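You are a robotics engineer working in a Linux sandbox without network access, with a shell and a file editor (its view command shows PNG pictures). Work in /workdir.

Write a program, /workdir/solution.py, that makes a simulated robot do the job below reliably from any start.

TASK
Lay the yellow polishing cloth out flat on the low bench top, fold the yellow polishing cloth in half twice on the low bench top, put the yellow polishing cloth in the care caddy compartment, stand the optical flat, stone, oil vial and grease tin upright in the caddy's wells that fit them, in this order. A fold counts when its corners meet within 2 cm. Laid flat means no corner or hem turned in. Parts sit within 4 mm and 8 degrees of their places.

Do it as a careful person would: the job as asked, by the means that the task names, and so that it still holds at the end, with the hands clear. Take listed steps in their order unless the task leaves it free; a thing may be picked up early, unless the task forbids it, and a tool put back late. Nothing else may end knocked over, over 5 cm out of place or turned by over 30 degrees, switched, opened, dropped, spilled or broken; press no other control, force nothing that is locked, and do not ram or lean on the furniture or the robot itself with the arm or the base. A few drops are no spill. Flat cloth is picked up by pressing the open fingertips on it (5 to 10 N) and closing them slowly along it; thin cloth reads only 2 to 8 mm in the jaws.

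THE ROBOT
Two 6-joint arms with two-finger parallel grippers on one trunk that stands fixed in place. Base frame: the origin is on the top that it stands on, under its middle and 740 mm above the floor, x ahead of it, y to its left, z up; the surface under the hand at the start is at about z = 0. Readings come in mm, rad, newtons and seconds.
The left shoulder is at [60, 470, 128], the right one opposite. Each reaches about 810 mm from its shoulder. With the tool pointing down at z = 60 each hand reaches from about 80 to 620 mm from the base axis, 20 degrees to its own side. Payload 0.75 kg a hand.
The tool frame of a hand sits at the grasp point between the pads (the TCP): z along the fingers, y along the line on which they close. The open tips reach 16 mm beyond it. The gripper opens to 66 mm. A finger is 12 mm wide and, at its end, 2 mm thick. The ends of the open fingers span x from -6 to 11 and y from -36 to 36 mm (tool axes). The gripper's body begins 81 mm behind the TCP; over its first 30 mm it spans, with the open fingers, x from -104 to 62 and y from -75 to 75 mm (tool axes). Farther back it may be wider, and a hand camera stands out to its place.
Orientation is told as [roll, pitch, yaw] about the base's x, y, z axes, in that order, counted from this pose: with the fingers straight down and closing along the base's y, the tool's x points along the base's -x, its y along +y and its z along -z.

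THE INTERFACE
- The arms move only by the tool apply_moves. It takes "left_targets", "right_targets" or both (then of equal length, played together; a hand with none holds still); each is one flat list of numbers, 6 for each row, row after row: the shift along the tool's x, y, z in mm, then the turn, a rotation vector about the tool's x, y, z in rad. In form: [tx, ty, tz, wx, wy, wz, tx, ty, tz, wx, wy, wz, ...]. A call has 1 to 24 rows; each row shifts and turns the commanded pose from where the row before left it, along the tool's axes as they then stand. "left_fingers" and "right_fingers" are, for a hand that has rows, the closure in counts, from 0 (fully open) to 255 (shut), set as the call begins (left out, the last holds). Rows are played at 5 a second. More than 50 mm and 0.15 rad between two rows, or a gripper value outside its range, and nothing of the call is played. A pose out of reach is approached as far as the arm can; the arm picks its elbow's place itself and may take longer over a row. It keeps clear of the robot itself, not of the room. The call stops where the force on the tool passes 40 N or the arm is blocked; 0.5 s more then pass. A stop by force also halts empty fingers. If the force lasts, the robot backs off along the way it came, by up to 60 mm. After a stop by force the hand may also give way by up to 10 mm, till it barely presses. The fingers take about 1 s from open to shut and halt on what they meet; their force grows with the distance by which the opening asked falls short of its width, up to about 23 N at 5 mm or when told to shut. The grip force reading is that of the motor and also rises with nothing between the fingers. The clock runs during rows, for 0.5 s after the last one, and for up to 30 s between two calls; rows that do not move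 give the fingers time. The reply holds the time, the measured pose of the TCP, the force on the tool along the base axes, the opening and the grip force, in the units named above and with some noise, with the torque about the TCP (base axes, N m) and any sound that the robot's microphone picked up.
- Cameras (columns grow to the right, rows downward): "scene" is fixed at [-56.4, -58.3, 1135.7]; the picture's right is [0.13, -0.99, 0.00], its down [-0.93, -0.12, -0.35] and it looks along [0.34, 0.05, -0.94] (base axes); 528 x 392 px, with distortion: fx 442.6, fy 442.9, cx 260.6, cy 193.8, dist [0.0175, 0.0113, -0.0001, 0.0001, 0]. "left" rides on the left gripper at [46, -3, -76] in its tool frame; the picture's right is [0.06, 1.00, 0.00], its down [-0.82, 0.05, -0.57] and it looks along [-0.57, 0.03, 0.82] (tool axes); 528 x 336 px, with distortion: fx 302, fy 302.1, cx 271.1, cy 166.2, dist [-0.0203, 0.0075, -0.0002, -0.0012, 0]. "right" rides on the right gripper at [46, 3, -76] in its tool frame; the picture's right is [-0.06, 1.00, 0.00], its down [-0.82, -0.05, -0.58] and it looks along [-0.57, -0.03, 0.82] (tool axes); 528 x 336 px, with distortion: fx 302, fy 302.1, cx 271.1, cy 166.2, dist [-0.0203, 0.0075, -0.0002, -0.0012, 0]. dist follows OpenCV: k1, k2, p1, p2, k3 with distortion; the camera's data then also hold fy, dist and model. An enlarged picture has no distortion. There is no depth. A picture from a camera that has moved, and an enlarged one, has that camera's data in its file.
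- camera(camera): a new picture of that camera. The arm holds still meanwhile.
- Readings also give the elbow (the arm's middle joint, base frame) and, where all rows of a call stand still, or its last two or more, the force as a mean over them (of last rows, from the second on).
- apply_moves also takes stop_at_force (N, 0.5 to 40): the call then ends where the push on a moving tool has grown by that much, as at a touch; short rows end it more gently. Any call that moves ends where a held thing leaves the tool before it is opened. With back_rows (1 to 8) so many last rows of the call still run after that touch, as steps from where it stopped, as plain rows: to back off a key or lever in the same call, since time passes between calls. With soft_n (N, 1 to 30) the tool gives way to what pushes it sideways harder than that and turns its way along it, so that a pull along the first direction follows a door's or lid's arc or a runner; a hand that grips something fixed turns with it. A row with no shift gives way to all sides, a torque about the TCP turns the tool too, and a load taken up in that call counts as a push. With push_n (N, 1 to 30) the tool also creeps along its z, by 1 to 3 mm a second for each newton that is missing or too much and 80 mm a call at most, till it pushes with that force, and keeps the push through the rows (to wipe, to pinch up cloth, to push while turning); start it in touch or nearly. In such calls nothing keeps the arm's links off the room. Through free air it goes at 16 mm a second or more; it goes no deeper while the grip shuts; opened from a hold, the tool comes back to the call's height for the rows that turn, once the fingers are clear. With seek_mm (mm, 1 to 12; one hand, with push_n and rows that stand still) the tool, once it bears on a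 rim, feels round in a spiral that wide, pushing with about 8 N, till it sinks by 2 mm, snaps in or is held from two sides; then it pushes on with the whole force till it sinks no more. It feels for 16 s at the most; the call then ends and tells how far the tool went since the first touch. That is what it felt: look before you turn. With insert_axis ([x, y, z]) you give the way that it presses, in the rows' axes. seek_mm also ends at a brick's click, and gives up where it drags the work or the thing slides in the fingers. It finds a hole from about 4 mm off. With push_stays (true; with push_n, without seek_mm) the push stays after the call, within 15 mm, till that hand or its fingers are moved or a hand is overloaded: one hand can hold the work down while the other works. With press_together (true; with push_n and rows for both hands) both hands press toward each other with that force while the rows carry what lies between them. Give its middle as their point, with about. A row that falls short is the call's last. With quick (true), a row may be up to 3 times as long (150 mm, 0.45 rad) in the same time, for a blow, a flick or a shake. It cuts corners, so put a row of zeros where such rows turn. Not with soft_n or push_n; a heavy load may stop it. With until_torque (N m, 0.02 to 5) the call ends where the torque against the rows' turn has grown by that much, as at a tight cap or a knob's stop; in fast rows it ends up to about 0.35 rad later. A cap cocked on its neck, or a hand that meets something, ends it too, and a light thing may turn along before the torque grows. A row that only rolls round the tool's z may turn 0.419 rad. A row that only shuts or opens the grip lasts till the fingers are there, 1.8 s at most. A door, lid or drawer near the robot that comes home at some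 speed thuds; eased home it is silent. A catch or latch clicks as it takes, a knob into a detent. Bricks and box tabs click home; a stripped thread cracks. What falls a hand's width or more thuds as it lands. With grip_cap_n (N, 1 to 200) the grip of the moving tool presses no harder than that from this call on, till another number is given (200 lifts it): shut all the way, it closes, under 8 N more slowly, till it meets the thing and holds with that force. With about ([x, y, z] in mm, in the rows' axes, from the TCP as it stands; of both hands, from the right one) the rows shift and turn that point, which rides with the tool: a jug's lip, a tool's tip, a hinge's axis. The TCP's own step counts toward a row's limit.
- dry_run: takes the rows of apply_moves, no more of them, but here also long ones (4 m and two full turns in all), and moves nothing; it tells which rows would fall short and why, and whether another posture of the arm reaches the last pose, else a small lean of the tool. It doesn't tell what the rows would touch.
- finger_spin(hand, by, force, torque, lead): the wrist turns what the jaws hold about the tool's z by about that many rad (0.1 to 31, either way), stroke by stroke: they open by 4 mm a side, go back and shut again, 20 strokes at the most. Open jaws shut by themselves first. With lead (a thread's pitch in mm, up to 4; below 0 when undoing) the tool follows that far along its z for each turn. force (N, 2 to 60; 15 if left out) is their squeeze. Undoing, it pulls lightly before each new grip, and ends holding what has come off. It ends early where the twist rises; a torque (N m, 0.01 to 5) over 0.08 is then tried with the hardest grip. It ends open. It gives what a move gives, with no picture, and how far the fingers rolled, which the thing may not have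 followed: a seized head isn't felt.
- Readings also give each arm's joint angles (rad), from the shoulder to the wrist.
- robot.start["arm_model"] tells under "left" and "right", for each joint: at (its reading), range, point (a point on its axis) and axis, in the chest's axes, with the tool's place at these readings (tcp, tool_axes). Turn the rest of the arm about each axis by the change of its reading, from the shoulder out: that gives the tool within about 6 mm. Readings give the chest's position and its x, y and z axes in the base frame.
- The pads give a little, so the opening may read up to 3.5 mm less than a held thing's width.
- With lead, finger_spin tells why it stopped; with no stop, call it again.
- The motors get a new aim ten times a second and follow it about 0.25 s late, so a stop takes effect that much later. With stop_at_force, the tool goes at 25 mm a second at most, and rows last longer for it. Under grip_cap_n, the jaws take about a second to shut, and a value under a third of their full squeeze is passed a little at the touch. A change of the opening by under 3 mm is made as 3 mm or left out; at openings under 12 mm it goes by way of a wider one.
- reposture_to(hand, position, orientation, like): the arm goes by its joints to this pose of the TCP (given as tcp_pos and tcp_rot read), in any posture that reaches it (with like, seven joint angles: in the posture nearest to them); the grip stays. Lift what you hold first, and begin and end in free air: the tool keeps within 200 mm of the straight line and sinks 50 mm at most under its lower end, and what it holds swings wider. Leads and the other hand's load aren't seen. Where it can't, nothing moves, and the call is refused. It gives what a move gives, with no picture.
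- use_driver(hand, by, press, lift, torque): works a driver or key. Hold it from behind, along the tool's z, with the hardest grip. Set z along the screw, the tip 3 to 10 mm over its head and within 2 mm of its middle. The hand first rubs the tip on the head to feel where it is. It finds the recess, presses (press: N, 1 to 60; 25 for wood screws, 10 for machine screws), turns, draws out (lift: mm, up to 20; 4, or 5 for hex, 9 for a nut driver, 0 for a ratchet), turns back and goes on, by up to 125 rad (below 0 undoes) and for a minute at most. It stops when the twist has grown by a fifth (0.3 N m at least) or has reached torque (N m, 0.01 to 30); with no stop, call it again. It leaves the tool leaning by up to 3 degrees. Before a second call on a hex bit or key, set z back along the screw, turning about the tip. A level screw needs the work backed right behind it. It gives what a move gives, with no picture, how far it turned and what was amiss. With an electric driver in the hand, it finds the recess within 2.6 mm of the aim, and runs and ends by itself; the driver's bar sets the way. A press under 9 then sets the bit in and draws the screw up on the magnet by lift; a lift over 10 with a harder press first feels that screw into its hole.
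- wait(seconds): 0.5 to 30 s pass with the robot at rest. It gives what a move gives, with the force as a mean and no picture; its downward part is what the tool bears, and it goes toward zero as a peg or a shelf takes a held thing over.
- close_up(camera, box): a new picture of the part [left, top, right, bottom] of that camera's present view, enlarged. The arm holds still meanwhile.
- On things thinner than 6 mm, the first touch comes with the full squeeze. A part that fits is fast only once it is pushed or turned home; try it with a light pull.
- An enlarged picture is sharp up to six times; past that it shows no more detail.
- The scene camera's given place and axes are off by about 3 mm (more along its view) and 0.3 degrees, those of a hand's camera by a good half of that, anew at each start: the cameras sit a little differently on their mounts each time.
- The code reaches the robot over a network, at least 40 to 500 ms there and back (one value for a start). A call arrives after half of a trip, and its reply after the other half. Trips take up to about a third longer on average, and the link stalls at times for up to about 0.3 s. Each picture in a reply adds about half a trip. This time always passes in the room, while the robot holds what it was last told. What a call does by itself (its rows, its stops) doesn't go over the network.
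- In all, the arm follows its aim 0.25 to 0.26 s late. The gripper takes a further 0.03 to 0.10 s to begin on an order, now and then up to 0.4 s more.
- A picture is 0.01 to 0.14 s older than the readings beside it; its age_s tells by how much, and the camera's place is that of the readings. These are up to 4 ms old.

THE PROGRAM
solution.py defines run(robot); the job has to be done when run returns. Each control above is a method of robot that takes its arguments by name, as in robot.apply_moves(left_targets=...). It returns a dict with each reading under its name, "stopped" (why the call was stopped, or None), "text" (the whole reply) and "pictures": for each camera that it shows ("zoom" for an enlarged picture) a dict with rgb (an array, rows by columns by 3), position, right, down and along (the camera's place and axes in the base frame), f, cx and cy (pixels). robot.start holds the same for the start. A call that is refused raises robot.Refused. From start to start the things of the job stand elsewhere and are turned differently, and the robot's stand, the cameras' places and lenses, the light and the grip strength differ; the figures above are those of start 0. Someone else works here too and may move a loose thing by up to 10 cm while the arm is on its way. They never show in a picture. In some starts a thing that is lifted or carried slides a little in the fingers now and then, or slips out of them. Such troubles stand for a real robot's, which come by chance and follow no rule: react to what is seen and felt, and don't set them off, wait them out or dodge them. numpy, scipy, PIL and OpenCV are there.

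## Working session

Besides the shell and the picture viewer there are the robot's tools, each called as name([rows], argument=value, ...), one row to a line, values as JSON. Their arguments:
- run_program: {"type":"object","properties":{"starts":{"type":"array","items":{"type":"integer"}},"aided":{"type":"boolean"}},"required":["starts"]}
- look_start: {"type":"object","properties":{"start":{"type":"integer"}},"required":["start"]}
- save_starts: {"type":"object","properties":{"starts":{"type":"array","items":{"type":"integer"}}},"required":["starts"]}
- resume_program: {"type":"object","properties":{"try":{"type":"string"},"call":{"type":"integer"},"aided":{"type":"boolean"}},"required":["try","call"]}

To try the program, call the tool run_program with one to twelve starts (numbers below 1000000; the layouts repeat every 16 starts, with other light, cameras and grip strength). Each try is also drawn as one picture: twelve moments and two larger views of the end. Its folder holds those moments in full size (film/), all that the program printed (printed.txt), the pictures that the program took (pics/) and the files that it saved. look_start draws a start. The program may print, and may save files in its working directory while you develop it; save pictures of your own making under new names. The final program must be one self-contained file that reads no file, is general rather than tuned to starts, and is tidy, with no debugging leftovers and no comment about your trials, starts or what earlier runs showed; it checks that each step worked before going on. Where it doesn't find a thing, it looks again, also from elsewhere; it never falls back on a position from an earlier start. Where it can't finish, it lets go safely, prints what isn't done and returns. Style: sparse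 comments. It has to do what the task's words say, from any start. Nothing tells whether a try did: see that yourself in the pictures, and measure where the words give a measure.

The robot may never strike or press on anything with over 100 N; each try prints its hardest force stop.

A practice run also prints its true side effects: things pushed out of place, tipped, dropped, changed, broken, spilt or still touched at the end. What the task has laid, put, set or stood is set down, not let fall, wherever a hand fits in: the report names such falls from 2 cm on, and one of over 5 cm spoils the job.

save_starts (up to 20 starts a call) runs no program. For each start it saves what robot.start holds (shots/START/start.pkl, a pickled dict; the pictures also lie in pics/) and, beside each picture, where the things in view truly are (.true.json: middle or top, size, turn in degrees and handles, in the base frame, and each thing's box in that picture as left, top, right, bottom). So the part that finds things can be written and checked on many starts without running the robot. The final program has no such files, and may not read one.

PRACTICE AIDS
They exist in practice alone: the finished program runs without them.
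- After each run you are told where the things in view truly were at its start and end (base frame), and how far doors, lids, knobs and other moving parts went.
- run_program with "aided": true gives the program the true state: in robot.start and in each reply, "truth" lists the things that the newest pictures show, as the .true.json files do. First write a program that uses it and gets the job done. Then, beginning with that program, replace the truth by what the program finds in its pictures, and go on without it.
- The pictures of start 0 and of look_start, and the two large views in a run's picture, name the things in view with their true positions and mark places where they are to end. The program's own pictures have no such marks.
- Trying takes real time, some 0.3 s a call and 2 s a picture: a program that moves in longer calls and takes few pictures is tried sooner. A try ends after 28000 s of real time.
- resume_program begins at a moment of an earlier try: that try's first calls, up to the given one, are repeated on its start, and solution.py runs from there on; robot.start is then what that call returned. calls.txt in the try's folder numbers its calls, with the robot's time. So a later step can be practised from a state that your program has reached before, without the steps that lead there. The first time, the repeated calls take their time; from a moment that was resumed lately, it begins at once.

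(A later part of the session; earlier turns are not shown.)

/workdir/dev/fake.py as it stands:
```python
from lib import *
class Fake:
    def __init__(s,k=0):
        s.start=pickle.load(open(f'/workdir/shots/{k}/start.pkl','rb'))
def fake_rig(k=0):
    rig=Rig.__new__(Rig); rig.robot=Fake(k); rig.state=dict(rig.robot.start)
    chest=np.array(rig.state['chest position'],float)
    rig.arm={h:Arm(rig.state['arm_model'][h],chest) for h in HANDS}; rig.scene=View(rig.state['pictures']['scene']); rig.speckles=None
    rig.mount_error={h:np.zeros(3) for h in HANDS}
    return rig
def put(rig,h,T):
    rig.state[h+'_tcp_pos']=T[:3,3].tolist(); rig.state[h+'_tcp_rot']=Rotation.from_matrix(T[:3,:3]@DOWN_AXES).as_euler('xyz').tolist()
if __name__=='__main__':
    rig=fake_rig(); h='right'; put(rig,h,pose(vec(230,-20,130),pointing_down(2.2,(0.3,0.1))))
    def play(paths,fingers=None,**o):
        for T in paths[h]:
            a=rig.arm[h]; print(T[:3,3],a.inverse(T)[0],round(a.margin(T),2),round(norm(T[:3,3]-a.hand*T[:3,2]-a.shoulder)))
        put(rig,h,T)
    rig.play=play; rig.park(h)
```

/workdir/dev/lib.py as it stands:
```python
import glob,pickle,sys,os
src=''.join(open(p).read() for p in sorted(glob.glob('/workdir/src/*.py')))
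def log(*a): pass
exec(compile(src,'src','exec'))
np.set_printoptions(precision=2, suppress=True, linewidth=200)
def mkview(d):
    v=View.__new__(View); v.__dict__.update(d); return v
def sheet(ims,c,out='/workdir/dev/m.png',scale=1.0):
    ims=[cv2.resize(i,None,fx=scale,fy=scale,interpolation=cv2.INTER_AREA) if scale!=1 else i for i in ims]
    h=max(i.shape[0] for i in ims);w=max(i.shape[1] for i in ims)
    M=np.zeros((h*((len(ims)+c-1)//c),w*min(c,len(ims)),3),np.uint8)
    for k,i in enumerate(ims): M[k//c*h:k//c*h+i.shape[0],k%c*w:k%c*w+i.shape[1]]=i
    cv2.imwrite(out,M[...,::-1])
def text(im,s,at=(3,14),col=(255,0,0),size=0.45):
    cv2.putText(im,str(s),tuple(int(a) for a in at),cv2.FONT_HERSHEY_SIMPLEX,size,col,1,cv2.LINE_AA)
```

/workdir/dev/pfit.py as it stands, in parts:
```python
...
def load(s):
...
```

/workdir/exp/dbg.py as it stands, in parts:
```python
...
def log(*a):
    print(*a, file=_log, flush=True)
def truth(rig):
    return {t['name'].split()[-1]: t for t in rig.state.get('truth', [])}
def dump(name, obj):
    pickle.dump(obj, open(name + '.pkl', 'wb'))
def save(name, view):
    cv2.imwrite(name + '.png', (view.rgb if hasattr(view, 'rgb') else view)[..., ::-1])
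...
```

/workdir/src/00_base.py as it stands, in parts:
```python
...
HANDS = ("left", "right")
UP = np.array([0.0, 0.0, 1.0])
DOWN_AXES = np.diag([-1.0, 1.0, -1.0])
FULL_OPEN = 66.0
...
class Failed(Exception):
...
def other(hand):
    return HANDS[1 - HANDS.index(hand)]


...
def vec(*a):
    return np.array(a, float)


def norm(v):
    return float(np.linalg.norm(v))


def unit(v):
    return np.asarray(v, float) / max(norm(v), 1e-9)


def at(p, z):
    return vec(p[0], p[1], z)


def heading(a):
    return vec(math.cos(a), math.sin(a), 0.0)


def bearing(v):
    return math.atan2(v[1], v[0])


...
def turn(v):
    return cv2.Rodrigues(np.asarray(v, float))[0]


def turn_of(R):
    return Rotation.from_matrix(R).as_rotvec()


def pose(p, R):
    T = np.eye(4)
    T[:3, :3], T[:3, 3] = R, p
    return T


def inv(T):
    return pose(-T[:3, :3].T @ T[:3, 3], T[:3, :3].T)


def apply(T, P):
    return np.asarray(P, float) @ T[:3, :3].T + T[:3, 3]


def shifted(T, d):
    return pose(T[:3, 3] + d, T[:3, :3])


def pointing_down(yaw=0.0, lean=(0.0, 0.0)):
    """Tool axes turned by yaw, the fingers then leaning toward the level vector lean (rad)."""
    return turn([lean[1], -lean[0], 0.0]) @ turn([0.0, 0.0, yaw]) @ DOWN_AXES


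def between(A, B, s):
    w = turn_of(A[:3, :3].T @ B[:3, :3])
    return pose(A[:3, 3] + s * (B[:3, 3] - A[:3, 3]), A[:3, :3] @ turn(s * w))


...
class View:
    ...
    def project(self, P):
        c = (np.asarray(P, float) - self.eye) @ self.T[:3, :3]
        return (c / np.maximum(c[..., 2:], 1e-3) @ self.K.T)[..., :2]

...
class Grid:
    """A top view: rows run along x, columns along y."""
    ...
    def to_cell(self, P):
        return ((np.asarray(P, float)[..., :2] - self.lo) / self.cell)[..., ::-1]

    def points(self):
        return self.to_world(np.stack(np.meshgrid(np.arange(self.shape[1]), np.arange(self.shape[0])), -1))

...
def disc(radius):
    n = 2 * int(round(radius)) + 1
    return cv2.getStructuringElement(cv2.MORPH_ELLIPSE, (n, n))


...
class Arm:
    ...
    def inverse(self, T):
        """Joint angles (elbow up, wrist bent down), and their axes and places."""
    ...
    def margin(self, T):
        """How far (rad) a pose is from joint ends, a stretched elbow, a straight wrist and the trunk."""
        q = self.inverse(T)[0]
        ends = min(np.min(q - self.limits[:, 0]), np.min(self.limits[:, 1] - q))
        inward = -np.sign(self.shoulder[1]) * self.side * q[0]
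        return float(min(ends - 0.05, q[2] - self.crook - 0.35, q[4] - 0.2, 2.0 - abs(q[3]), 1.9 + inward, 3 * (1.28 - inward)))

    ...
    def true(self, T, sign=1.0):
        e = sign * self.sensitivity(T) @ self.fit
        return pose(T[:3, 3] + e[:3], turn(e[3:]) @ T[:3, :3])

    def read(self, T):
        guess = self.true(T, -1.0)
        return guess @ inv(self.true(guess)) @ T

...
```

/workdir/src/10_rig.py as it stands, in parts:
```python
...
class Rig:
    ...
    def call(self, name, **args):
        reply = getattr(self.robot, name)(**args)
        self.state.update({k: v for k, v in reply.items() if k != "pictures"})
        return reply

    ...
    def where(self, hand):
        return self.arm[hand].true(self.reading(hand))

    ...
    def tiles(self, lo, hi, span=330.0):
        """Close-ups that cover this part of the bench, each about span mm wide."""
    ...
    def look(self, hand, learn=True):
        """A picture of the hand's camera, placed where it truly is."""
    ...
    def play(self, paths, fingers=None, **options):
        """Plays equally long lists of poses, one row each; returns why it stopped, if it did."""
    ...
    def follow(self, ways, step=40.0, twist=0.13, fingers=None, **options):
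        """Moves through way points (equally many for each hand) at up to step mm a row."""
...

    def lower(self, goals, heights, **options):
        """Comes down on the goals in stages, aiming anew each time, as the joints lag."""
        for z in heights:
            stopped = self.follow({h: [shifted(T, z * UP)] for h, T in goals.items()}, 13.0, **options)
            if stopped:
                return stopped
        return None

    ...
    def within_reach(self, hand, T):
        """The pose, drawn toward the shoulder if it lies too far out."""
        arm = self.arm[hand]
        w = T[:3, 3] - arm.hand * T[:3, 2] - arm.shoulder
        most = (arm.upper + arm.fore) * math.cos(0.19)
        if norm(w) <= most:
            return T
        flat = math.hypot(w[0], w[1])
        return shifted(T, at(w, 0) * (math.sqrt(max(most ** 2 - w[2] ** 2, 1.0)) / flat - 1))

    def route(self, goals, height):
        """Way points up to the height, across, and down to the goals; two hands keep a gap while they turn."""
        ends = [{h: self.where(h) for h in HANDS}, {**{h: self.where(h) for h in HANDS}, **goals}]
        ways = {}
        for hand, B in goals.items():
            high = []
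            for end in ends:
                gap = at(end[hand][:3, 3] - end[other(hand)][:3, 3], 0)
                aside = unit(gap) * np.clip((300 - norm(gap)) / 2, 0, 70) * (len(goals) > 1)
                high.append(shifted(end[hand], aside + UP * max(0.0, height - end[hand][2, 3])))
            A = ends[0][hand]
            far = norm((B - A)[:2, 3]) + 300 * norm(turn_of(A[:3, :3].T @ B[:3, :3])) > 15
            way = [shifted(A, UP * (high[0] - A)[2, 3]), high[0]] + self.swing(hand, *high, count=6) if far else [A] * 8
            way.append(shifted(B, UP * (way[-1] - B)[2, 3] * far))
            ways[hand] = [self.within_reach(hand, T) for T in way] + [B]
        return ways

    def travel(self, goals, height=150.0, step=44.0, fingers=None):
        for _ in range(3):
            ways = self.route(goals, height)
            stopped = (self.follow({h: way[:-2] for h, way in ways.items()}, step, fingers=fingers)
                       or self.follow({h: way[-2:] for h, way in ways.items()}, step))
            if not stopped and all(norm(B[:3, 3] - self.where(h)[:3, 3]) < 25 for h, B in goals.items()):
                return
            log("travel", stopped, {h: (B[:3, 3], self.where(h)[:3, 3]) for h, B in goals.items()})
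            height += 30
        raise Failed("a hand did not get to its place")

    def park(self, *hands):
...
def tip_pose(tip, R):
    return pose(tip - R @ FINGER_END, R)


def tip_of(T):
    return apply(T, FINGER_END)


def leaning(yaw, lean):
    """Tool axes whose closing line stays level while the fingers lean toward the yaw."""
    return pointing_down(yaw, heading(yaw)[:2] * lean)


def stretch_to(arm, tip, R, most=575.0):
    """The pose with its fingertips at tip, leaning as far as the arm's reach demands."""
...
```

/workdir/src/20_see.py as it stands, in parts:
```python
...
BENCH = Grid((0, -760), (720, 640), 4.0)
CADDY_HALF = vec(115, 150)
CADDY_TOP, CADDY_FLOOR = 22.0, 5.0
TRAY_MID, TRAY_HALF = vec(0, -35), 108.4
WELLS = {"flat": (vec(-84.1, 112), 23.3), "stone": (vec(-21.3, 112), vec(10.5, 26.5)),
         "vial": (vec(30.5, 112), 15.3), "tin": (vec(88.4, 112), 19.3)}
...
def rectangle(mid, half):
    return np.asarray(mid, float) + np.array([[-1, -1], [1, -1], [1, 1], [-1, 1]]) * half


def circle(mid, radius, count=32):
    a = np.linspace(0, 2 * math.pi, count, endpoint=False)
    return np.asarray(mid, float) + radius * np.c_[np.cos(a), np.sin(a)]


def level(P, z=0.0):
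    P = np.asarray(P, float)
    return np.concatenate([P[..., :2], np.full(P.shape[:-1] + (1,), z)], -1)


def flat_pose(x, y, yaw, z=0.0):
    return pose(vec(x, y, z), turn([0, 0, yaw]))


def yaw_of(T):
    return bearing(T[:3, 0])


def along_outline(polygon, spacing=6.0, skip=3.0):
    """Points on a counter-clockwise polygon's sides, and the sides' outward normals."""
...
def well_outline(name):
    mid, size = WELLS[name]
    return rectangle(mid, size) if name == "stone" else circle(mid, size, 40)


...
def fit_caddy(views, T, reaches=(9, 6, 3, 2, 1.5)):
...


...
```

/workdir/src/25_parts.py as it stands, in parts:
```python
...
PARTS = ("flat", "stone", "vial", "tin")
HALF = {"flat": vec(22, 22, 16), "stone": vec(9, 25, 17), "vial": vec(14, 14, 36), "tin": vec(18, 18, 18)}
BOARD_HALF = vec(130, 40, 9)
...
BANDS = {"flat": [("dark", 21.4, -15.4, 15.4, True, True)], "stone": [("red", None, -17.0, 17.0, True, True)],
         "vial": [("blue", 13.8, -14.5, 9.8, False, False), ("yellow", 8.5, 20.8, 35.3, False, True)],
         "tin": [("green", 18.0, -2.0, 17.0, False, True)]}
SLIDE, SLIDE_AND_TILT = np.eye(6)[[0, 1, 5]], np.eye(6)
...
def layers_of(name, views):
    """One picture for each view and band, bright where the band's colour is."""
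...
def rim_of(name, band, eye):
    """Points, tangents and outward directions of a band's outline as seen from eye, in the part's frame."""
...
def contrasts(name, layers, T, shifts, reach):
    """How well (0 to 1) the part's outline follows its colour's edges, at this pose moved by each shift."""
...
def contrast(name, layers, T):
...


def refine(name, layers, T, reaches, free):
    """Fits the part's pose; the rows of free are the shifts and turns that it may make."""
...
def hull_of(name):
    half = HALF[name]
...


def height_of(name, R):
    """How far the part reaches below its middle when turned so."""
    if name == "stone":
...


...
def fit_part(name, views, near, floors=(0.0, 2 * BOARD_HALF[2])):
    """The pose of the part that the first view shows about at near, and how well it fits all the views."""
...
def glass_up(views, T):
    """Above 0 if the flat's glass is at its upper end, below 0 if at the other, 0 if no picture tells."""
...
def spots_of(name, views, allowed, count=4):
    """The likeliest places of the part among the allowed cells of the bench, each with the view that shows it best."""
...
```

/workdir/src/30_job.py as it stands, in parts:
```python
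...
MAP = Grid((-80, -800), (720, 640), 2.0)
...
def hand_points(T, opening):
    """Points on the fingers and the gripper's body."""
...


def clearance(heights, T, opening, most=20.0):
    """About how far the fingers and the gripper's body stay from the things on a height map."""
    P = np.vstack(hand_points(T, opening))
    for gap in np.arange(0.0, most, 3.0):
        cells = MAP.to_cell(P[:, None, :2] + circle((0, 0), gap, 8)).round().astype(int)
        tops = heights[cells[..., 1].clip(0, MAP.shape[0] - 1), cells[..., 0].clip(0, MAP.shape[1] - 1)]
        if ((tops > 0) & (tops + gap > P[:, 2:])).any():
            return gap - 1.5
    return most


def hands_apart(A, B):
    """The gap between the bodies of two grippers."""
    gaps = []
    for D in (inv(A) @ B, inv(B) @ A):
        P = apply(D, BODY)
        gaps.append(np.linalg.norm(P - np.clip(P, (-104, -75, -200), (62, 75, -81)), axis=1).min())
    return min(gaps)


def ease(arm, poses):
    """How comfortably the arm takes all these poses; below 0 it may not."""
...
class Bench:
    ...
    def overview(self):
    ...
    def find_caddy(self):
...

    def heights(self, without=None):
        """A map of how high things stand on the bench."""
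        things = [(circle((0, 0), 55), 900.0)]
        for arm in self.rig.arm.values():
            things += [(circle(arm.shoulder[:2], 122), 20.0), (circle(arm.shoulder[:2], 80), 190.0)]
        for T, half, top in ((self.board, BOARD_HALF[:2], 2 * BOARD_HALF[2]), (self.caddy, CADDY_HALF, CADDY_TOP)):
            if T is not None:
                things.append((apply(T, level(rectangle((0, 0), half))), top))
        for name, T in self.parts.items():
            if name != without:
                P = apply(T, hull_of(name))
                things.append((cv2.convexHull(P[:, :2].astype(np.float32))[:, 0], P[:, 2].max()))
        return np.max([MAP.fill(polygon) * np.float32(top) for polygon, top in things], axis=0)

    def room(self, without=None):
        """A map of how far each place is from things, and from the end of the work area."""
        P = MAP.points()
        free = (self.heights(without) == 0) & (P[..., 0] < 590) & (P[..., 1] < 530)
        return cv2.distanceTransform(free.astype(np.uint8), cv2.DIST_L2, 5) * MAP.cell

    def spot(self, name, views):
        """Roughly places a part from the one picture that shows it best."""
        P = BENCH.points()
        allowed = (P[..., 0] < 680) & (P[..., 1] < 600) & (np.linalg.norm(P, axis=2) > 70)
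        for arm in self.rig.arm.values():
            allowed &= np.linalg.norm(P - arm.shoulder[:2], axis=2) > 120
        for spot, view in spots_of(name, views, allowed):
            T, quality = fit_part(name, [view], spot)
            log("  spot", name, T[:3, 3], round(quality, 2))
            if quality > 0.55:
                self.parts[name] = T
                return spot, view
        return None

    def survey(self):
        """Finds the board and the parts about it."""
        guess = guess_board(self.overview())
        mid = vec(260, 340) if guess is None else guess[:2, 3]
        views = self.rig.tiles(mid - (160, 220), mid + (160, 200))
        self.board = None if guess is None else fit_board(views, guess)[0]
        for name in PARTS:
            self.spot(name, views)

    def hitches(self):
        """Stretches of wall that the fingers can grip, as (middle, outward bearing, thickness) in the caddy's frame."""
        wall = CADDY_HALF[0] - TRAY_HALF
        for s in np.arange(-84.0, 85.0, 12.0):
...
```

View /workdir/dev/m.png

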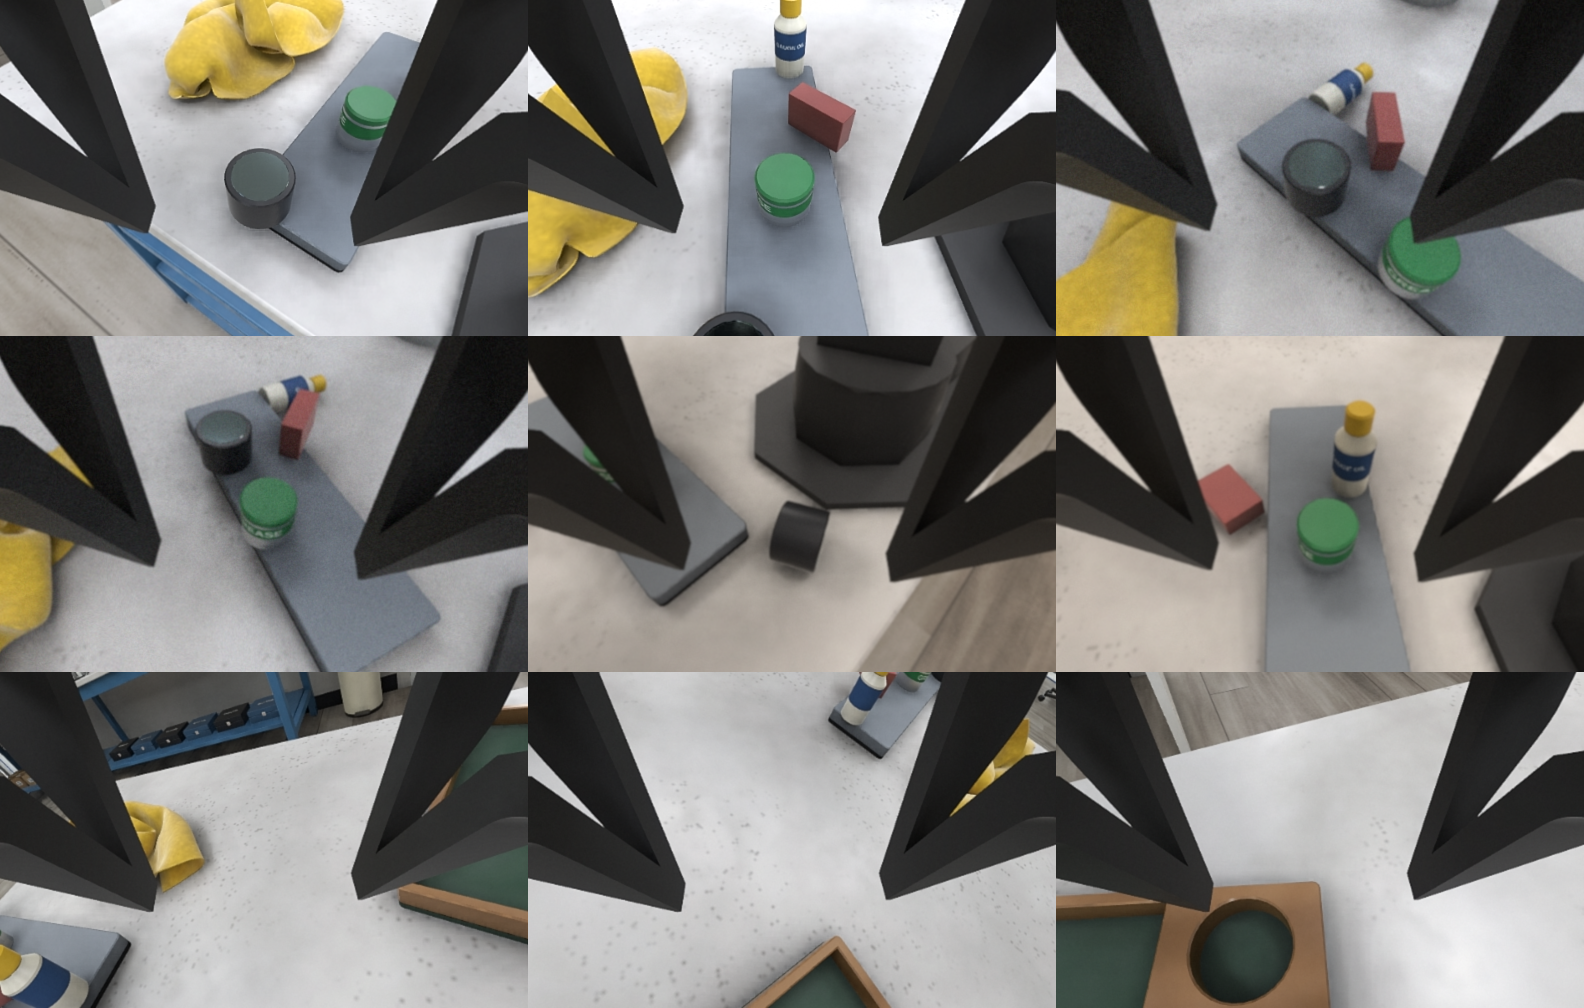

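```bash
cd /workdir; python3 - <<'E'
import re
p='src/10_rig.py'; s=open(p).read()
s=s.replace('''    def lower(self, goals, heights, **options):
        """Comes down on the goals in stages, aiming anew each time, as the joints lag."""
        for z in heights:
            stopped = self.follow({h: [shifted(T, z * UP)] for h, T in goals.items()}, 13.0, **options)
''','''    def lower(self, goals, heights, up=UP, **options):
        """Comes down on the goals in stages, aiming anew each time, as the joints lag."""
        for z in heights:
            stopped = self.follow({h: [shifted(T, z * up)] for h, T in goals.items()}, 13.0, **options)
''')
s=s.replace('''        """The pose, drawn toward the shoulder if it lies too far out."""
        arm = self.arm[hand]
        w = T[:3, 3] - arm.hand * T[:3, 2] - arm.shoulder
        most''','''        """The pose, drawn toward the shoulder if it lies too far out, and forward if too near the trunk."""
        arm = self.arm[hand]
        forward = heading(np.sign(arm.shoulder[1]) * (math.pi / 2 - 1.29))
        T = shifted(T, forward * max(0.0, (arm.shoulder + arm.hand * T[:3, 2] - T[:3, 3]) @ forward))
        w = T[:3, 3] - arm.hand * T[:3, 2] - arm.shoulder
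        most''')
s=s.replace('''    def route(self, goals, height):
        """Way points up to the height, across, and down to the goals; two hands keep a gap while they turn."""
        ends = [{h: self.where(h) for h in HANDS}, {**{h: self.where(h) for h in HANDS}, **goals}]
''','''    def route(self, goals, height):
        """Way points up to the height, across, and down to the goals; two hands keep a gap while they turn."""
        ends = [{h: self.where(h) for h in HANDS}, {**{h: self.where(h) for h in HANDS}, **goals}]
''')
s=s.replace('''            stopped = (self.follow({h: way[:-2] for h, way in ways.items()}, step, fingers=fingers)
                       or self.follow({h: way[-2:] for h, way in ways.items()}, step))
            if not''','''            try:
                stopped = (self.follow({h: way[:-2] for h, way in ways.items()}, step, fingers=fingers)
                           or self.follow({h: way[-2:] for h, way in ways.items()}, step))
            except Failed as e:
                log("detour", e)
                stopped = any([self.detour(h, way) for h, way in ways.items()]) or self.follow(
                    {h: way[-1:] for h, way in ways.items()}, step, fingers=fingers)
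            if not''')
s=s.replace('''    def travel(self, goals''','''    def detour(self, hand, way):
        """Goes by the joints to the end of a way that the wrist cannot follow."""
        arm = self.arm[hand]
        try:
            self.follow({hand: way[:1]})
        except Failed:
            pass
        T = arm.read(way[-2] if arm.margin(way[-2]) > 0 else way[-1])
        try:
            return self.call("reposture_to", hand=hand, position=T[:3, 3].tolist(), like=np.insert(arm.inverse(T)[0], 2, 0).tolist(),
                             orientation=Rotation.from_matrix(T[:3, :3] @ DOWN_AXES).as_euler("xyz").tolist())["stopped"]
        except self.robot.Refused:
            raise Failed("the %s hand finds no way to its place" % hand) from None

    def travel(self, goals''')
open(p,'w').write(s)

p='src/30_job.py'; s=open(p).read()
a=s.index('def clearance('); b=s.index('def hands_apart')
s=s[:a]+'''def gap_over(heights, P, most=21.0):
    """About how far these points stay from the things on a height map."""
    for gap in np.arange(0.0, most, 3.0):
        cells = MAP.to_cell(P[:, None, :2] + circle((0, 0), gap, 8)).round().astype(int)
        tops = heights[cells[..., 1].clip(0, MAP.shape[0] - 1), cells[..., 0].clip(0, MAP.shape[1] - 1)]
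        if ((tops > 0) & (tops + gap > P[:, 2:])).any():
            return gap - 1.5
    return most


def clearance(heights, T, opening):
    fingers, body = hand_points(T, opening)
    return min(gap_over(heights, np.vstack([fingers, body])), body[:, 2].min())


'''+s[b:]
s=s.replace('''    def heights(self, without=None):''','''    def heights(self, *without):''')
s=s.replace('''            if T is not None:
                things.append((apply(T, level(rectangle((0, 0), half))), top))''','''            if T is not None and not (T is self.caddy and "caddy" in without):
                things.append((apply(T, level(rectangle((0, 0), half))), top))''')
s=s.replace("            if name != without:","            if name not in without:")
s=s.replace('''    def room(self, without=None):''','''    def room(self, *without):''').replace("self.heights(without) == 0","self.heights(*without) == 0")
a=s.index('    def spot(self'); b=s.index('    def survey')
s=s[:a]+'''    def floors(self, P):
        """The heights at which a part near this place may rest."""
        near = lambda T, half: T is not None and (abs(apply(inv(T), P)[:2]) < half + 25).all()
        if near(self.caddy, CADDY_HALF):
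            return CADDY_FLOOR, CADDY_TOP, 0.0
        return (0.0, 2 * BOARD_HALF[2]) if self.board is None or near(self.board, BOARD_HALF[:2]) else (0.0,)

    def spots(self, name, views):
        """Places where the pictures seem to show a part, each with the picture that shows it best."""
        P = BENCH.points()
        allowed = (P[..., 0] < 680) & (P[..., 1] < 600) & (np.linalg.norm(P, axis=2) > 70)
        for arm in self.rig.arm.values():
            allowed &= np.linalg.norm(P - arm.shoulder[:2], axis=2) > 120
        for spot, view in spots_of(name, views, allowed):
            T, quality = fit_part(name, [view], spot, self.floors(spot))
            log("  spot", name, T[:3, 3], round(quality, 2))
            if quality > 0.45:
                yield spot, view, T, quality

'''+s[b:]
s=s.replace('''        for name in PARTS:
            self.spot(name, views)
''','''        for name in PARTS:
            for _, _, T, quality in self.spots(name, views):
                if quality > 0.55:
                    self.parts[name] = T
                    break
''')
open(p,'w').write(s)
E
cat > src/50_parts.py <<'E'


# ---------------------------------------------------------------- standing the parts in their wells

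STAGE = vec(275, 0)
HOVER = 55.0
LEANS = np.arange(-0.675, 0.91, 0.075)


def backed(T, by):
    return shifted(T, -by * T[:3, 2])


def is_upright(T):
    return T[2, 2] > 0.97


def grasps(name, T):
    """Poses that grip the part with a level closing line, each with the part's width there and a drawback."""
    half, axis = HALF[name], T[:3, 2]
    if name == "stone":
        lines = [(T[:3, k], 2 * half[k], 0.1 * k) for k in range(3) if abs(T[2, k]) < 0.2]
    elif abs(axis[2]) > 0.97:
        lines = [(heading(a), 2 * half[0], 0.0) for a in np.radians(np.arange(0, 180, 15))]
    else:
        lines = [(np.cross(axis, UP), 2 * half[0], 0.0)]
        lines += [(axis, 2 * half[2], 1.0)] * int(abs(axis[2]) < 0.1 and name != "vial")
    for (line, width, drawback), side, lean in itertools.product(lines, (1, -1), LEANS[1::2] if is_upright(T) else LEANS):
        R = leaning(bearing(line) + side * math.pi / 2, lean)
        if is_upright(T):
            tip = T[:3, 3] + UP * (max(20.0, half[2]) - half[2] + 6 * math.cos(lean)) + 6 * R[:, 2]
        else:
            tip = T[:3, 3] + R[:, 2] * min(8.0, (height_of(name, T[:3, :3]) - 3 - 5 * abs(math.sin(lean))) / math.cos(lean))
        yield tip_pose(tip, R), width, drawback + 0.5 * abs(lean)


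def hide(view, points):
    outline = cv2.convexHull(view.project(points).clip(-2000, 2000).round().astype(np.int32))
    view.hidden = view.hidden | (cv2.dilate(cv2.fillConvexPoly(np.zeros(view.hidden.shape, np.uint8), outline, 1), disc(5)) > 0)


def sight(name, view, T, shifts, free):
    """Finds the part anew near where it was; returns its pose and how well it fits."""
    layers = layers_of(name, [view])
    T = shifted(T, shifts[(contrasts(name, layers, T, shifts, 1.5) - 0.004 * np.linalg.norm(shifts, axis=1)).argmax()])
    T = refine(name, layers, T, (3, 2, 1.5, 1), free)
    return T, contrast(name, layers, T)


class Parts:
    def __init__(self, bench):
        self.bench, self.rig = bench, bench.rig
        self.random, self.whim = np.random.default_rng(0), 0.0

    def well(self, name, yaw=0.0):
        return self.bench.caddy @ flat_pose(*WELLS[name][0], yaw, CADDY_FLOOR + HALF[name][2])

    def zoom(self, P, half):
        return self.rig.zoom(np.vstack([level(rectangle(P[:2], half), z) for z in (0, 80)]))

    def viewpoints(self, P):
        """The hand that can look at this place from two sides, and its poses for that."""
        heights = self.bench.heights()
        for hand in sorted(HANDS, key=lambda h: norm((P - self.rig.arm[h].shoulder)[:2])):
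            arm = self.rig.arm[hand]
            poses = [stretch_to(arm, at(P - 55 * heading(yaw), 112), pointing_down(yaw)) for yaw in np.radians(np.arange(0, 360, 15))]
            poses = [T for T in poses if ease(arm, [T]) > 0.04 and norm((T[:3, 3] - arm.shoulder)[:2]) > 195
                     and clearance(heights, T, FULL_OPEN) > 8]
            if poses:
                off = self.whim * self.random.normal()
                return hand, [min(poses, key=lambda T: abs(arm.inverse(T)[0][5] - roll - off)) for roll in (-1.1, 1.1)]
        return None, []

    def find(self, name):
        """Looks for the part where it was and then everywhere, and fits its pose from three sides."""
        bench, rig = self.bench, self.rig
        bench.overview()
        last = bench.parts.pop(name, None)
        searches = [] if last is None else [lambda: [self.zoom(last[:3, 3], 70)],
                                            lambda: rig.tiles(last[:2, 3] - 150, last[:2, 3] + 150, 260)]
        for search in searches + [lambda: rig.tiles((40, -700), (660, 580), 300)]:
            for spot, view, T, _ in list(bench.spots(name, search())):
                hand, poses = self.viewpoints(spot)
                views = [view]
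                for pose_ in poses:
                    rig.travel({hand: pose_}, 128, fingers={hand: FULL_OPEN})
                    views.append(rig.look(hand))
                T, quality = fit_part(name, views, spot, bench.floors(spot))
                log(" found", name, T[:3, 3], T[:3, 2].round(2).tolist(), round(quality, 2), [v.fixed for v in views[1:]])
                dbg_part(rig, name, views, T)
                if quality > 0.5:
                    bench.parts[name] = self.top_up(name, T, views)
                    return bench.parts[name]
            bench.overview()
        raise Failed("the %s is not to be seen" % name)

    def top_up(self, name, T, views):
        """Settles which end is the top, for parts whose outline does not tell."""
        if name in ("flat", "stone"):
            board = self.bench.board
            away = 0.0 if board is None else unit(at(board[:3, :3] @ (apply(inv(board), T[:3, 3]) / BOARD_HALF ** 2), 0)) @ T[:3, 2]
            glass = glass_up(views, T) if name == "flat" else 0.0
            log("  top", round(glass, 3), round(away, 2))
            if 100 * glass + 2 * T[2, 2] + 0.5 * away < 0:
                return T @ pose(0, turn([0, math.pi, 0]))
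        return T

    def rating(self, hand, T, width, heights):
        """How well the hand gets to this grip, or None if it does not."""
        arm, hover = self.rig.arm[hand], backed(T, HOVER)
        comfort = ease(arm, [T, hover, shifted(T, 60 * UP)])
        if comfort <= 0:
            return None
        gap = min(clearance(heights, T, min(width + 16, FULL_OPEN)), clearance(heights, hover, FULL_OPEN) + 3)
        if gap > 1:
            return 5 * comfort + min(gap, 14) / 14 - 0.1 * abs(arm.inverse(T)[0][5]) + self.whim * self.random.random()

    def best_move(self, name, hands, goals, heights, steady=False):
        """The hand, grip, width and goal with which the part is best taken and set down."""
        T, around, picks, best = self.bench.parts[name], self.bench.heights(name), [], (-np.inf,)
        for hand, (grip, width, drawback) in itertools.product(hands, list(grasps(name, T))):
            tilted = [(goal @ inv(T) @ grip)[2, :3] for goal in goals[:1]]
            if not goals or abs(tilted[0][1]) > 0.2 or tilted[0][2] > (-0.9 if steady else -0.55):
                continue
            rating = self.rating(hand, grip, width, around)
            if rating is not None:
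                picks.append((rating - drawback, hand, grip, width))
        for score, hand, grip, width in sorted(picks, key=lambda pick: -pick[0])[:16]:
            for goal in goals:
                place = goal @ inv(T) @ grip
                rating = self.rating(hand, place, width - 6, heights)
                if rating is not None and score + rating - 0.5 * math.acos(min(1.0, -place[2, 2])) > best[0]:
                    best = (score + rating - 0.5 * math.acos(min(1.0, -place[2, 2])), hand, grip, width, goal)
        return best[1:]

    def plan_seating(self, name):
        if not is_upright(self.bench.parts[name]):
            return None
        yaws = np.radians(np.arange(0, 360, 180 if name == "stone" else 15))
        return self.best_move(name, HANDS, [self.well(name, yaw) for yaw in yaws], self.bench.heights(name, "caddy"), True)

    def plan_staging(self, name):
        """A move to the free middle of the bench that stands the part up, or else lays it there more handily."""
        T, P = self.bench.parts[name], MAP.points()
        score = np.minimum(self.bench.room(name), 130) - 0.4 * np.linalg.norm(P - STAGE - 60 * self.whim * self.random.normal(size=2), axis=2)
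        spot = P[np.unravel_index(score.argmax(), score.shape)]
        tilt = math.acos(np.clip(T[2, 2], -1, 1))
        across = T[:3, 1] if tilt > 2.9 else unit(np.cross(T[:3, 2], UP))
        for by in (tilt, 0.0) if tilt < 1.85 else (tilt - math.pi / 2, 0.0):
            R = turn(across * by) @ T[:3, :3]
            goals = [pose(at(spot, height_of(name, R)), turn(yaw * UP) @ R) for yaw in np.radians(np.arange(0, 360, 20))]
            plan = self.best_move(name, HANDS, goals, self.bench.heights(name))
            if plan:
                return plan
        raise Failed("the %s cannot be gripped where it is" % name)

    def holds(self, hand, width):
        return abs(self.rig.width(hand) - width + 1.5) < 4.5

    def take(self, name, hand, grip, width):
        """Grips the part; returns where it sits in the hand, or None if it was not where it had been seen."""
        rig, T = self.rig, self.bench.parts[name]
        rig.park(other(hand))
        rig.travel({hand: backed(grip, HOVER)}, 140, fingers={hand: FULL_OPEN})
        view = rig.look(hand)
        seen, quality = sight(name, view, T, level(Grid((-8, -8), (9, 9)).points().reshape(-1, 2)), SLIDE)
        log("  hover", seen[:3, 3] - T[:3, 3], round(math.degrees(norm(turn_of(seen[:3, :3] @ T[:3, :3].T)))), round(quality, 2), view.fixed)
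        dbg_part(rig, name, [view], seen)
        if quality < 0.45:
            return None
        grip = seen @ inv(T) @ grip
        opening = min(width + 16, FULL_OPEN)
        if not rig.lower({hand: grip}, (36, 18, 7, 0), -grip[:3, 2], fingers={hand: opening}):
            rig.grip({hand: 0}, 5)
            log("  grip", rig.width(hand), width, rig.where(hand)[:3, 3] - grip[:3, 3])
            if self.holds(hand, width):
                held = inv(rig.where(hand)) @ seen
                held[1, 3] = 0.0
                return held
        self.release(hand, opening)
        return None

    def release(self, hand, opening):
        rig = self.rig
        rig.grip({hand: min(opening, FULL_OPEN)}, 3)
        rig.follow({hand: [rig.within_reach(hand, shifted(backed(rig.where(hand), HOVER), 12 * UP))]}, 14)

    def carry(self, name, hand, held, goal):
        """Brings the part to the goal, as low as the things on the way allow."""
        rig, heights, hull = self.rig, self.bench.heights(name), apply(held, hull_of(name))
        end = goal @ inv(held)
        for height in np.arange(max(rig.where(hand)[2, 3] + 20, end[2, 3]), 200, 12):
            way = rig.route({hand: end}, height)[hand][:-1]
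            marks = [between(A, B, s) for A, B in zip(way, way[1:]) for s in (0, 0.25, 0.5, 0.75)]
            if all(clearance(heights, T, rig.width(hand)) > 7 and gap_over(heights, apply(T, hull), 12) > 7
                   and apply(T, hull)[:, 2].min() > 10 for T in marks):
                break
        log("  carry", height)
        rig.follow({hand: way[:1]}, 14)
        try:
            rig.travel({hand: end}, height, 28)
        except Failed:
            if rig.width(hand) > 8:
                raise

    def in_hand(self, name, hand, held):
        """Looks at the part in the hand; returns the picture and where the part sits now."""
        view = self.rig.look(hand)
        T = self.rig.where(hand)
        x, y, z = T[:3, :3].T
        shifts = Grid((-9, -9), (10, 10)).points().reshape(-1, 2) @ np.array([x, z])
        seen, quality = sight(name, view, T @ held, shifts, np.array([[*x, 0, 0, 0], [*z, 0, 0, 0], [0, 0, 0, *y]]))
        D = inv(T) @ seen
        log("  held", (D - held)[:3, 3], round(math.degrees(turn_of(D[:3, :3] @ held[:3, :3].T)[1]), 1), round(quality, 2), view.fixed, self.rig.width(hand))
        dbg_part(self.rig, name, [view], seen)
        return view, inv(T) @ seen if quality > 0.5 else held

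    def set_down(self, name, hand, held, width, goal):
        rig = self.rig
        self.carry(name, hand, held, shifted(goal, 22 * UP))
        if self.holds(hand, width):
            held = self.in_hand(name, hand, held)[1]
            rig.lower({hand: goal @ inv(held)}, (12, 4, 0, -1))
            log("  down", (rig.where(hand) @ held - goal)[:3, 3])
        self.bench.parts[name] = goal
        self.release(hand, width + 20)

    def insert(self, name, hand, held, width, goal):
        """Puts the part in its well, which it finds from the hand; returns whether it went down to the floor."""
        rig, bench, depth = self.rig, self.bench, CADDY_TOP - CADDY_FLOOR
        self.carry(name, hand, held, shifted(goal, (depth + 20) * UP))
        if not self.holds(hand, width):
            return False
        view, held = self.in_hand(name, hand, held)
        for other_name, T in {**bench.parts, name: rig.where(hand) @ held}.items():
            if norm(T[:3, 3] - goal[:3, 3]) < 200:
                hide(view, apply(T, hull_of(other_name)))
        caddy, share = fit_caddy([view], bench.caddy, (5, 3, 2, 1.2))
        seen = caddy @ inv(bench.caddy) @ goal
        log("  well", (seen - goal)[:3, 3], round(math.degrees(yaw_of(caddy) - yaw_of(bench.caddy)), 1), round(share, 2))
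        dbg_caddy(view, caddy)
        if share > 0.3 and norm((seen - goal)[:3, 3]) < 9:
            T = seen @ inv(held)
            rig.lower({hand: T}, (depth + 12, depth + 7, depth + 3))
            log("  above", (rig.where(hand) - T)[:3, 3])
            sunk = lambda: (rig.where(hand) - T)[2, 3] < 6
            down = (-T[2, :3]).tolist()
            rig.play({hand: [None] * 12}, push_n=4, insert_axis=down)
            log("  pushed", (rig.where(hand) - T)[:3, 3])
            if not sunk():
                rig.play({hand: [None] * 5}, push_n=8, seek_mm=4, insert_axis=down)
                log("  sought", (rig.where(hand) - T)[:3, 3], rig.state["text"][:200])
            if sunk():
                bench.parts[name] = goal
                self.release(hand, width + 8)
                return True
        rig.follow({hand: [shifted(rig.where(hand), 40 * UP)]}, 14)
        if self.holds(hand, width):
            self.set_down(name, hand, held, width, self.taken_from)
        return False

    def seated(self, name):
        """Whether the scene camera shows the part upright on its well's floor."""
        self.rig.park()
        well = self.well(name)
        T, quality = sight(name, self.zoom(well[:3, 3], 50), well, np.zeros((1, 3)), SLIDE)
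        log(" seated", name, (T - well)[:3, 3], round(quality, 2))
        return quality > 0.45 and norm((T - well)[:3, 3]) < 4

    def seat(self, name):
        bench, staged = self.bench, False
        for attempt in range(9):
            self.whim = min(0.2 * max(attempt - 2, 0), 0.8)
            if not staged:
                self.find(name)
            plan = self.plan_seating(name)
            if plan:
                bench.find_caddy()
                plan = self.plan_seating(name)
            hand, grip, width, goal = plan or self.plan_staging(name)
            log(" move", name, hand, bool(plan), tip_of(grip), grip[:3, 2].round(2).tolist(), goal[:3, 3], "t", self.rig.state["time_s"])
            self.taken_from, staged = bench.parts[name], False
            held = self.take(name, hand, grip, width)
            if held is None:
                continue
            if not plan:
                self.set_down(name, hand, held, width, goal)
                staged = is_upright(goal)
            elif self.insert(name, hand, held, width, goal) and self.seated(name):
                return
        raise Failed("the %s is not in its well" % name)
E
cat >> exp/dbg.py <<'E'

_pn = [0]
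def dbg_part(rig, name, views, T):
    _pn[0] += 1; ims = []
    for v in views:
        im = v.rgb.copy()
        for b in BANDS[name]:
            P, D = rim_of(name, b, apply(inv(T), v.eye))
            for q in v.project(apply(T, P)):
                if abs(q).max() < 5000: cv2.circle(im, (int(q[0] + .5), int(q[1] + .5)), 1, (255, 0, 255), -1)
        ims.append(cv2.resize(im, (528, 336)))
    save('p%02d' % _pn[0], np.hstack(ims)); dump('p%02d' % _pn[0], (name, [v.__dict__ for v in views], T, truth(rig)))
    t = truth(rig).get(name)
    if t: log('    truth', t['centre'], t['yaw'], t['tilt'], 'p%02d' % _pn[0])
def dbg_caddy(v, T):
    im = v.rgb.copy(); im[v.hidden] //= 2
    for o in [rectangle(TRAY_MID, TRAY_HALF)] + [well_outline(n) for n in WELLS]:
        for q in v.project(apply(T, level(along_outline(o, 4.0, 2.0)[0], CADDY_TOP))):
            if abs(q).max() < 5000: cv2.circle(im, (int(q[0] + .5), int(q[1] + .5)), 1, (0, 255, 255), -1)
    save('w%02d' % _pn[0], im); dump('w%02d' % _pn[0], (v.__dict__, T))
E
cat > dev/pplan.py <<'E'
from fake import *
import time,json
for s in range(16):
    rig=fake_rig(s); bench=Bench(rig)
    T=json.load(open(glob.glob(f'/workdir/shots/{s}/pics/*scene.true.json')[0])); T=T['things'] if isinstance(T,dict) else T
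    T={t['name'].split()[-1]:t for t in T}
    bench.board=flat_pose(*T['board']['centre'][:2],math.radians(T['board']['yaw']))
    bench.caddy=flat_pose(400,-450,math.radians(T['caddy']['yaw']))
    P=Parts(bench)
    for n in PARTS:
        t=T[n]; c=np.array(t['centre'],float); R=turn([0,0,math.radians(t['yaw'])])
        if t['tilt']>20:
            b=bench.board; away=unit(at(b[:3,:3]@(apply(inv(b),c)/BOARD_HALF**2),0))
            R=turn([0,0,bearing(away)])@turn([0,math.radians(t['tilt']),0])
        bench.parts[n]=pose(c,R)
    out=[]; t0=time.time()
    for n in PARTS:
        for k in range(4):
            try:
                plan=P.plan_seating(n); hand,grip,width,goal=plan or P.plan_staging(n)
            except Failed as e: out.append(n+' FAILED'); break
            place=goal@inv(bench.parts[n])@grip
            out.append('%s:%s%s %.0f/%.0f'%(n[:2],hand[0],'*' if plan else ('U' if is_upright(goal) else 'L'),-math.degrees(math.asin(grip[2,0])),-math.degrees(math.asin(place[2,0]))))
            bench.parts[n]=goal
            if plan: break
    print(s,' '.join(out),'%.0fs'%(time.time()-t0))
E
cd dev; python3 pplan.py
```

```text
0 fl:lU -0/-0 fl:r* -0/-0 st:lU -0/-0 st:r* -0/-0 vi:lU -0/-0 vi:r* -0/-0 ti:lU -0/-0 ti:r* -0/-0 6s
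1 fl:lU -0/-0 fl:r* -0/-0 st:lU -0/-0 st:r* -0/-0 vi:lU -39/51 vi:r* -0/-0 ti:lU -39/51 ti:r* -0/-0 4s
2 fl:lU -0/-0 fl:r* -0/-0 st:lU -0/-0 st:r* -0/-0 vi:lU -34/56 vi:r* -0/-0 ti:lU -0/-0 ti:r* -0/-0 5s
3 fl:lU -0/-0 fl:r* -0/-0 st:lU -0/-0 st:r* -0/-0 vi:lL -0/-0 vi:lU -34/56 vi:r* -0/-0 ti:lU -34/56 ti:r* -0/-0 5s
4 fl:lU -39/51 fl:r* -0/-0 st:lU -9/-9 st:r* -0/-0 vi:lU -39/51 vi:r* -0/-0 ti:lU -0/-0 ti:r* -0/-0 4s
5 fl:lU -39/-2 fl:r* -0/-0 st:lU -39/51 st:r* -0/-0 vi:lU -0/-0 vi:r* -0/-0 ti:lU -0/-0 ti:r* -0/-0 5s
6 fl:lU -0/-0 fl:r* -0/-0 st:lU -0/-0 st:r* -0/-0 vi:lL -0/-0 vi:rU 43/-47 vi:r* -0/-0 ti:lU -0/-0 ti:r* -0/-0 6s
7 fl:lU -0/-0 fl:r* -0/-0 st:lU 26/-8 st:r* -0/-0 vi:lU -34/56 vi:r* -0/-0 ti:lU -39/51 ti:r* -0/-0 4s
8 fl:lU -0/-0 fl:r* -0/-0 st:lU -0/-0 st:r* -0/-0 vi:lU -0/-0 vi:r* -0/-0 ti:lU -0/-0 ti:r* -0/-0 6s
9 fl:lU -0/-0 fl:r* -0/-0 st:lU -39/51 st:r* -0/-0 vi:lU -0/-0 vi:r* -0/-0 ti:lL -9/-9 ti:lL -0/-0 ti:lU -34/56 ti:r* -0/-0 6s
10 fl:lU -0/-0 fl:r* -0/-0 st:lL 4/4 st:lU -34/56 st:r* -0/-0 vi:lU -0/-0 vi:r* -0/-0 ti:lU -0/-0 ti:r* -0/-0 7s
11 fl:lL -13/-13 fl:rL -0/-0 fl:rL -0/-0 fl:rL -0/-0 st:lU -39/51 st:r* -0/-0 vial FAILED tin FAILED 5s
12 fl:lU -39/51 fl:r* -0/-0 st:lU -0/-0 st:r* -0/-0 vi:lU -34/56 vi:r* -0/-0 ti:lU -0/-0 ti:r* -0/-0 4s
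13 fl:lU -39/51 fl:r* -0/-0 st:lL -0/-0 st:lL -0/-0 st:lL -0/-0 st:lL -0/-0 vi:lU -39/51 vi:r* -0/-0 tin FAILED 5s
14 fl:lU -39/51 fl:r* -0/-0 st:lU -0/-0 st:r* -0/-0 vi:lU -39/51 vi:r* -0/-0 ti:lU -0/-0 ti:r* -0/-0 4s
15 fl:lU -0/-0 fl:r* -0/-0 st:lU -0/-0 st:r* -0/-0 vi:lU -39/51 vi:r* -0/-0 ti:lU -39/51 ti:r* -0/-0 4s
```

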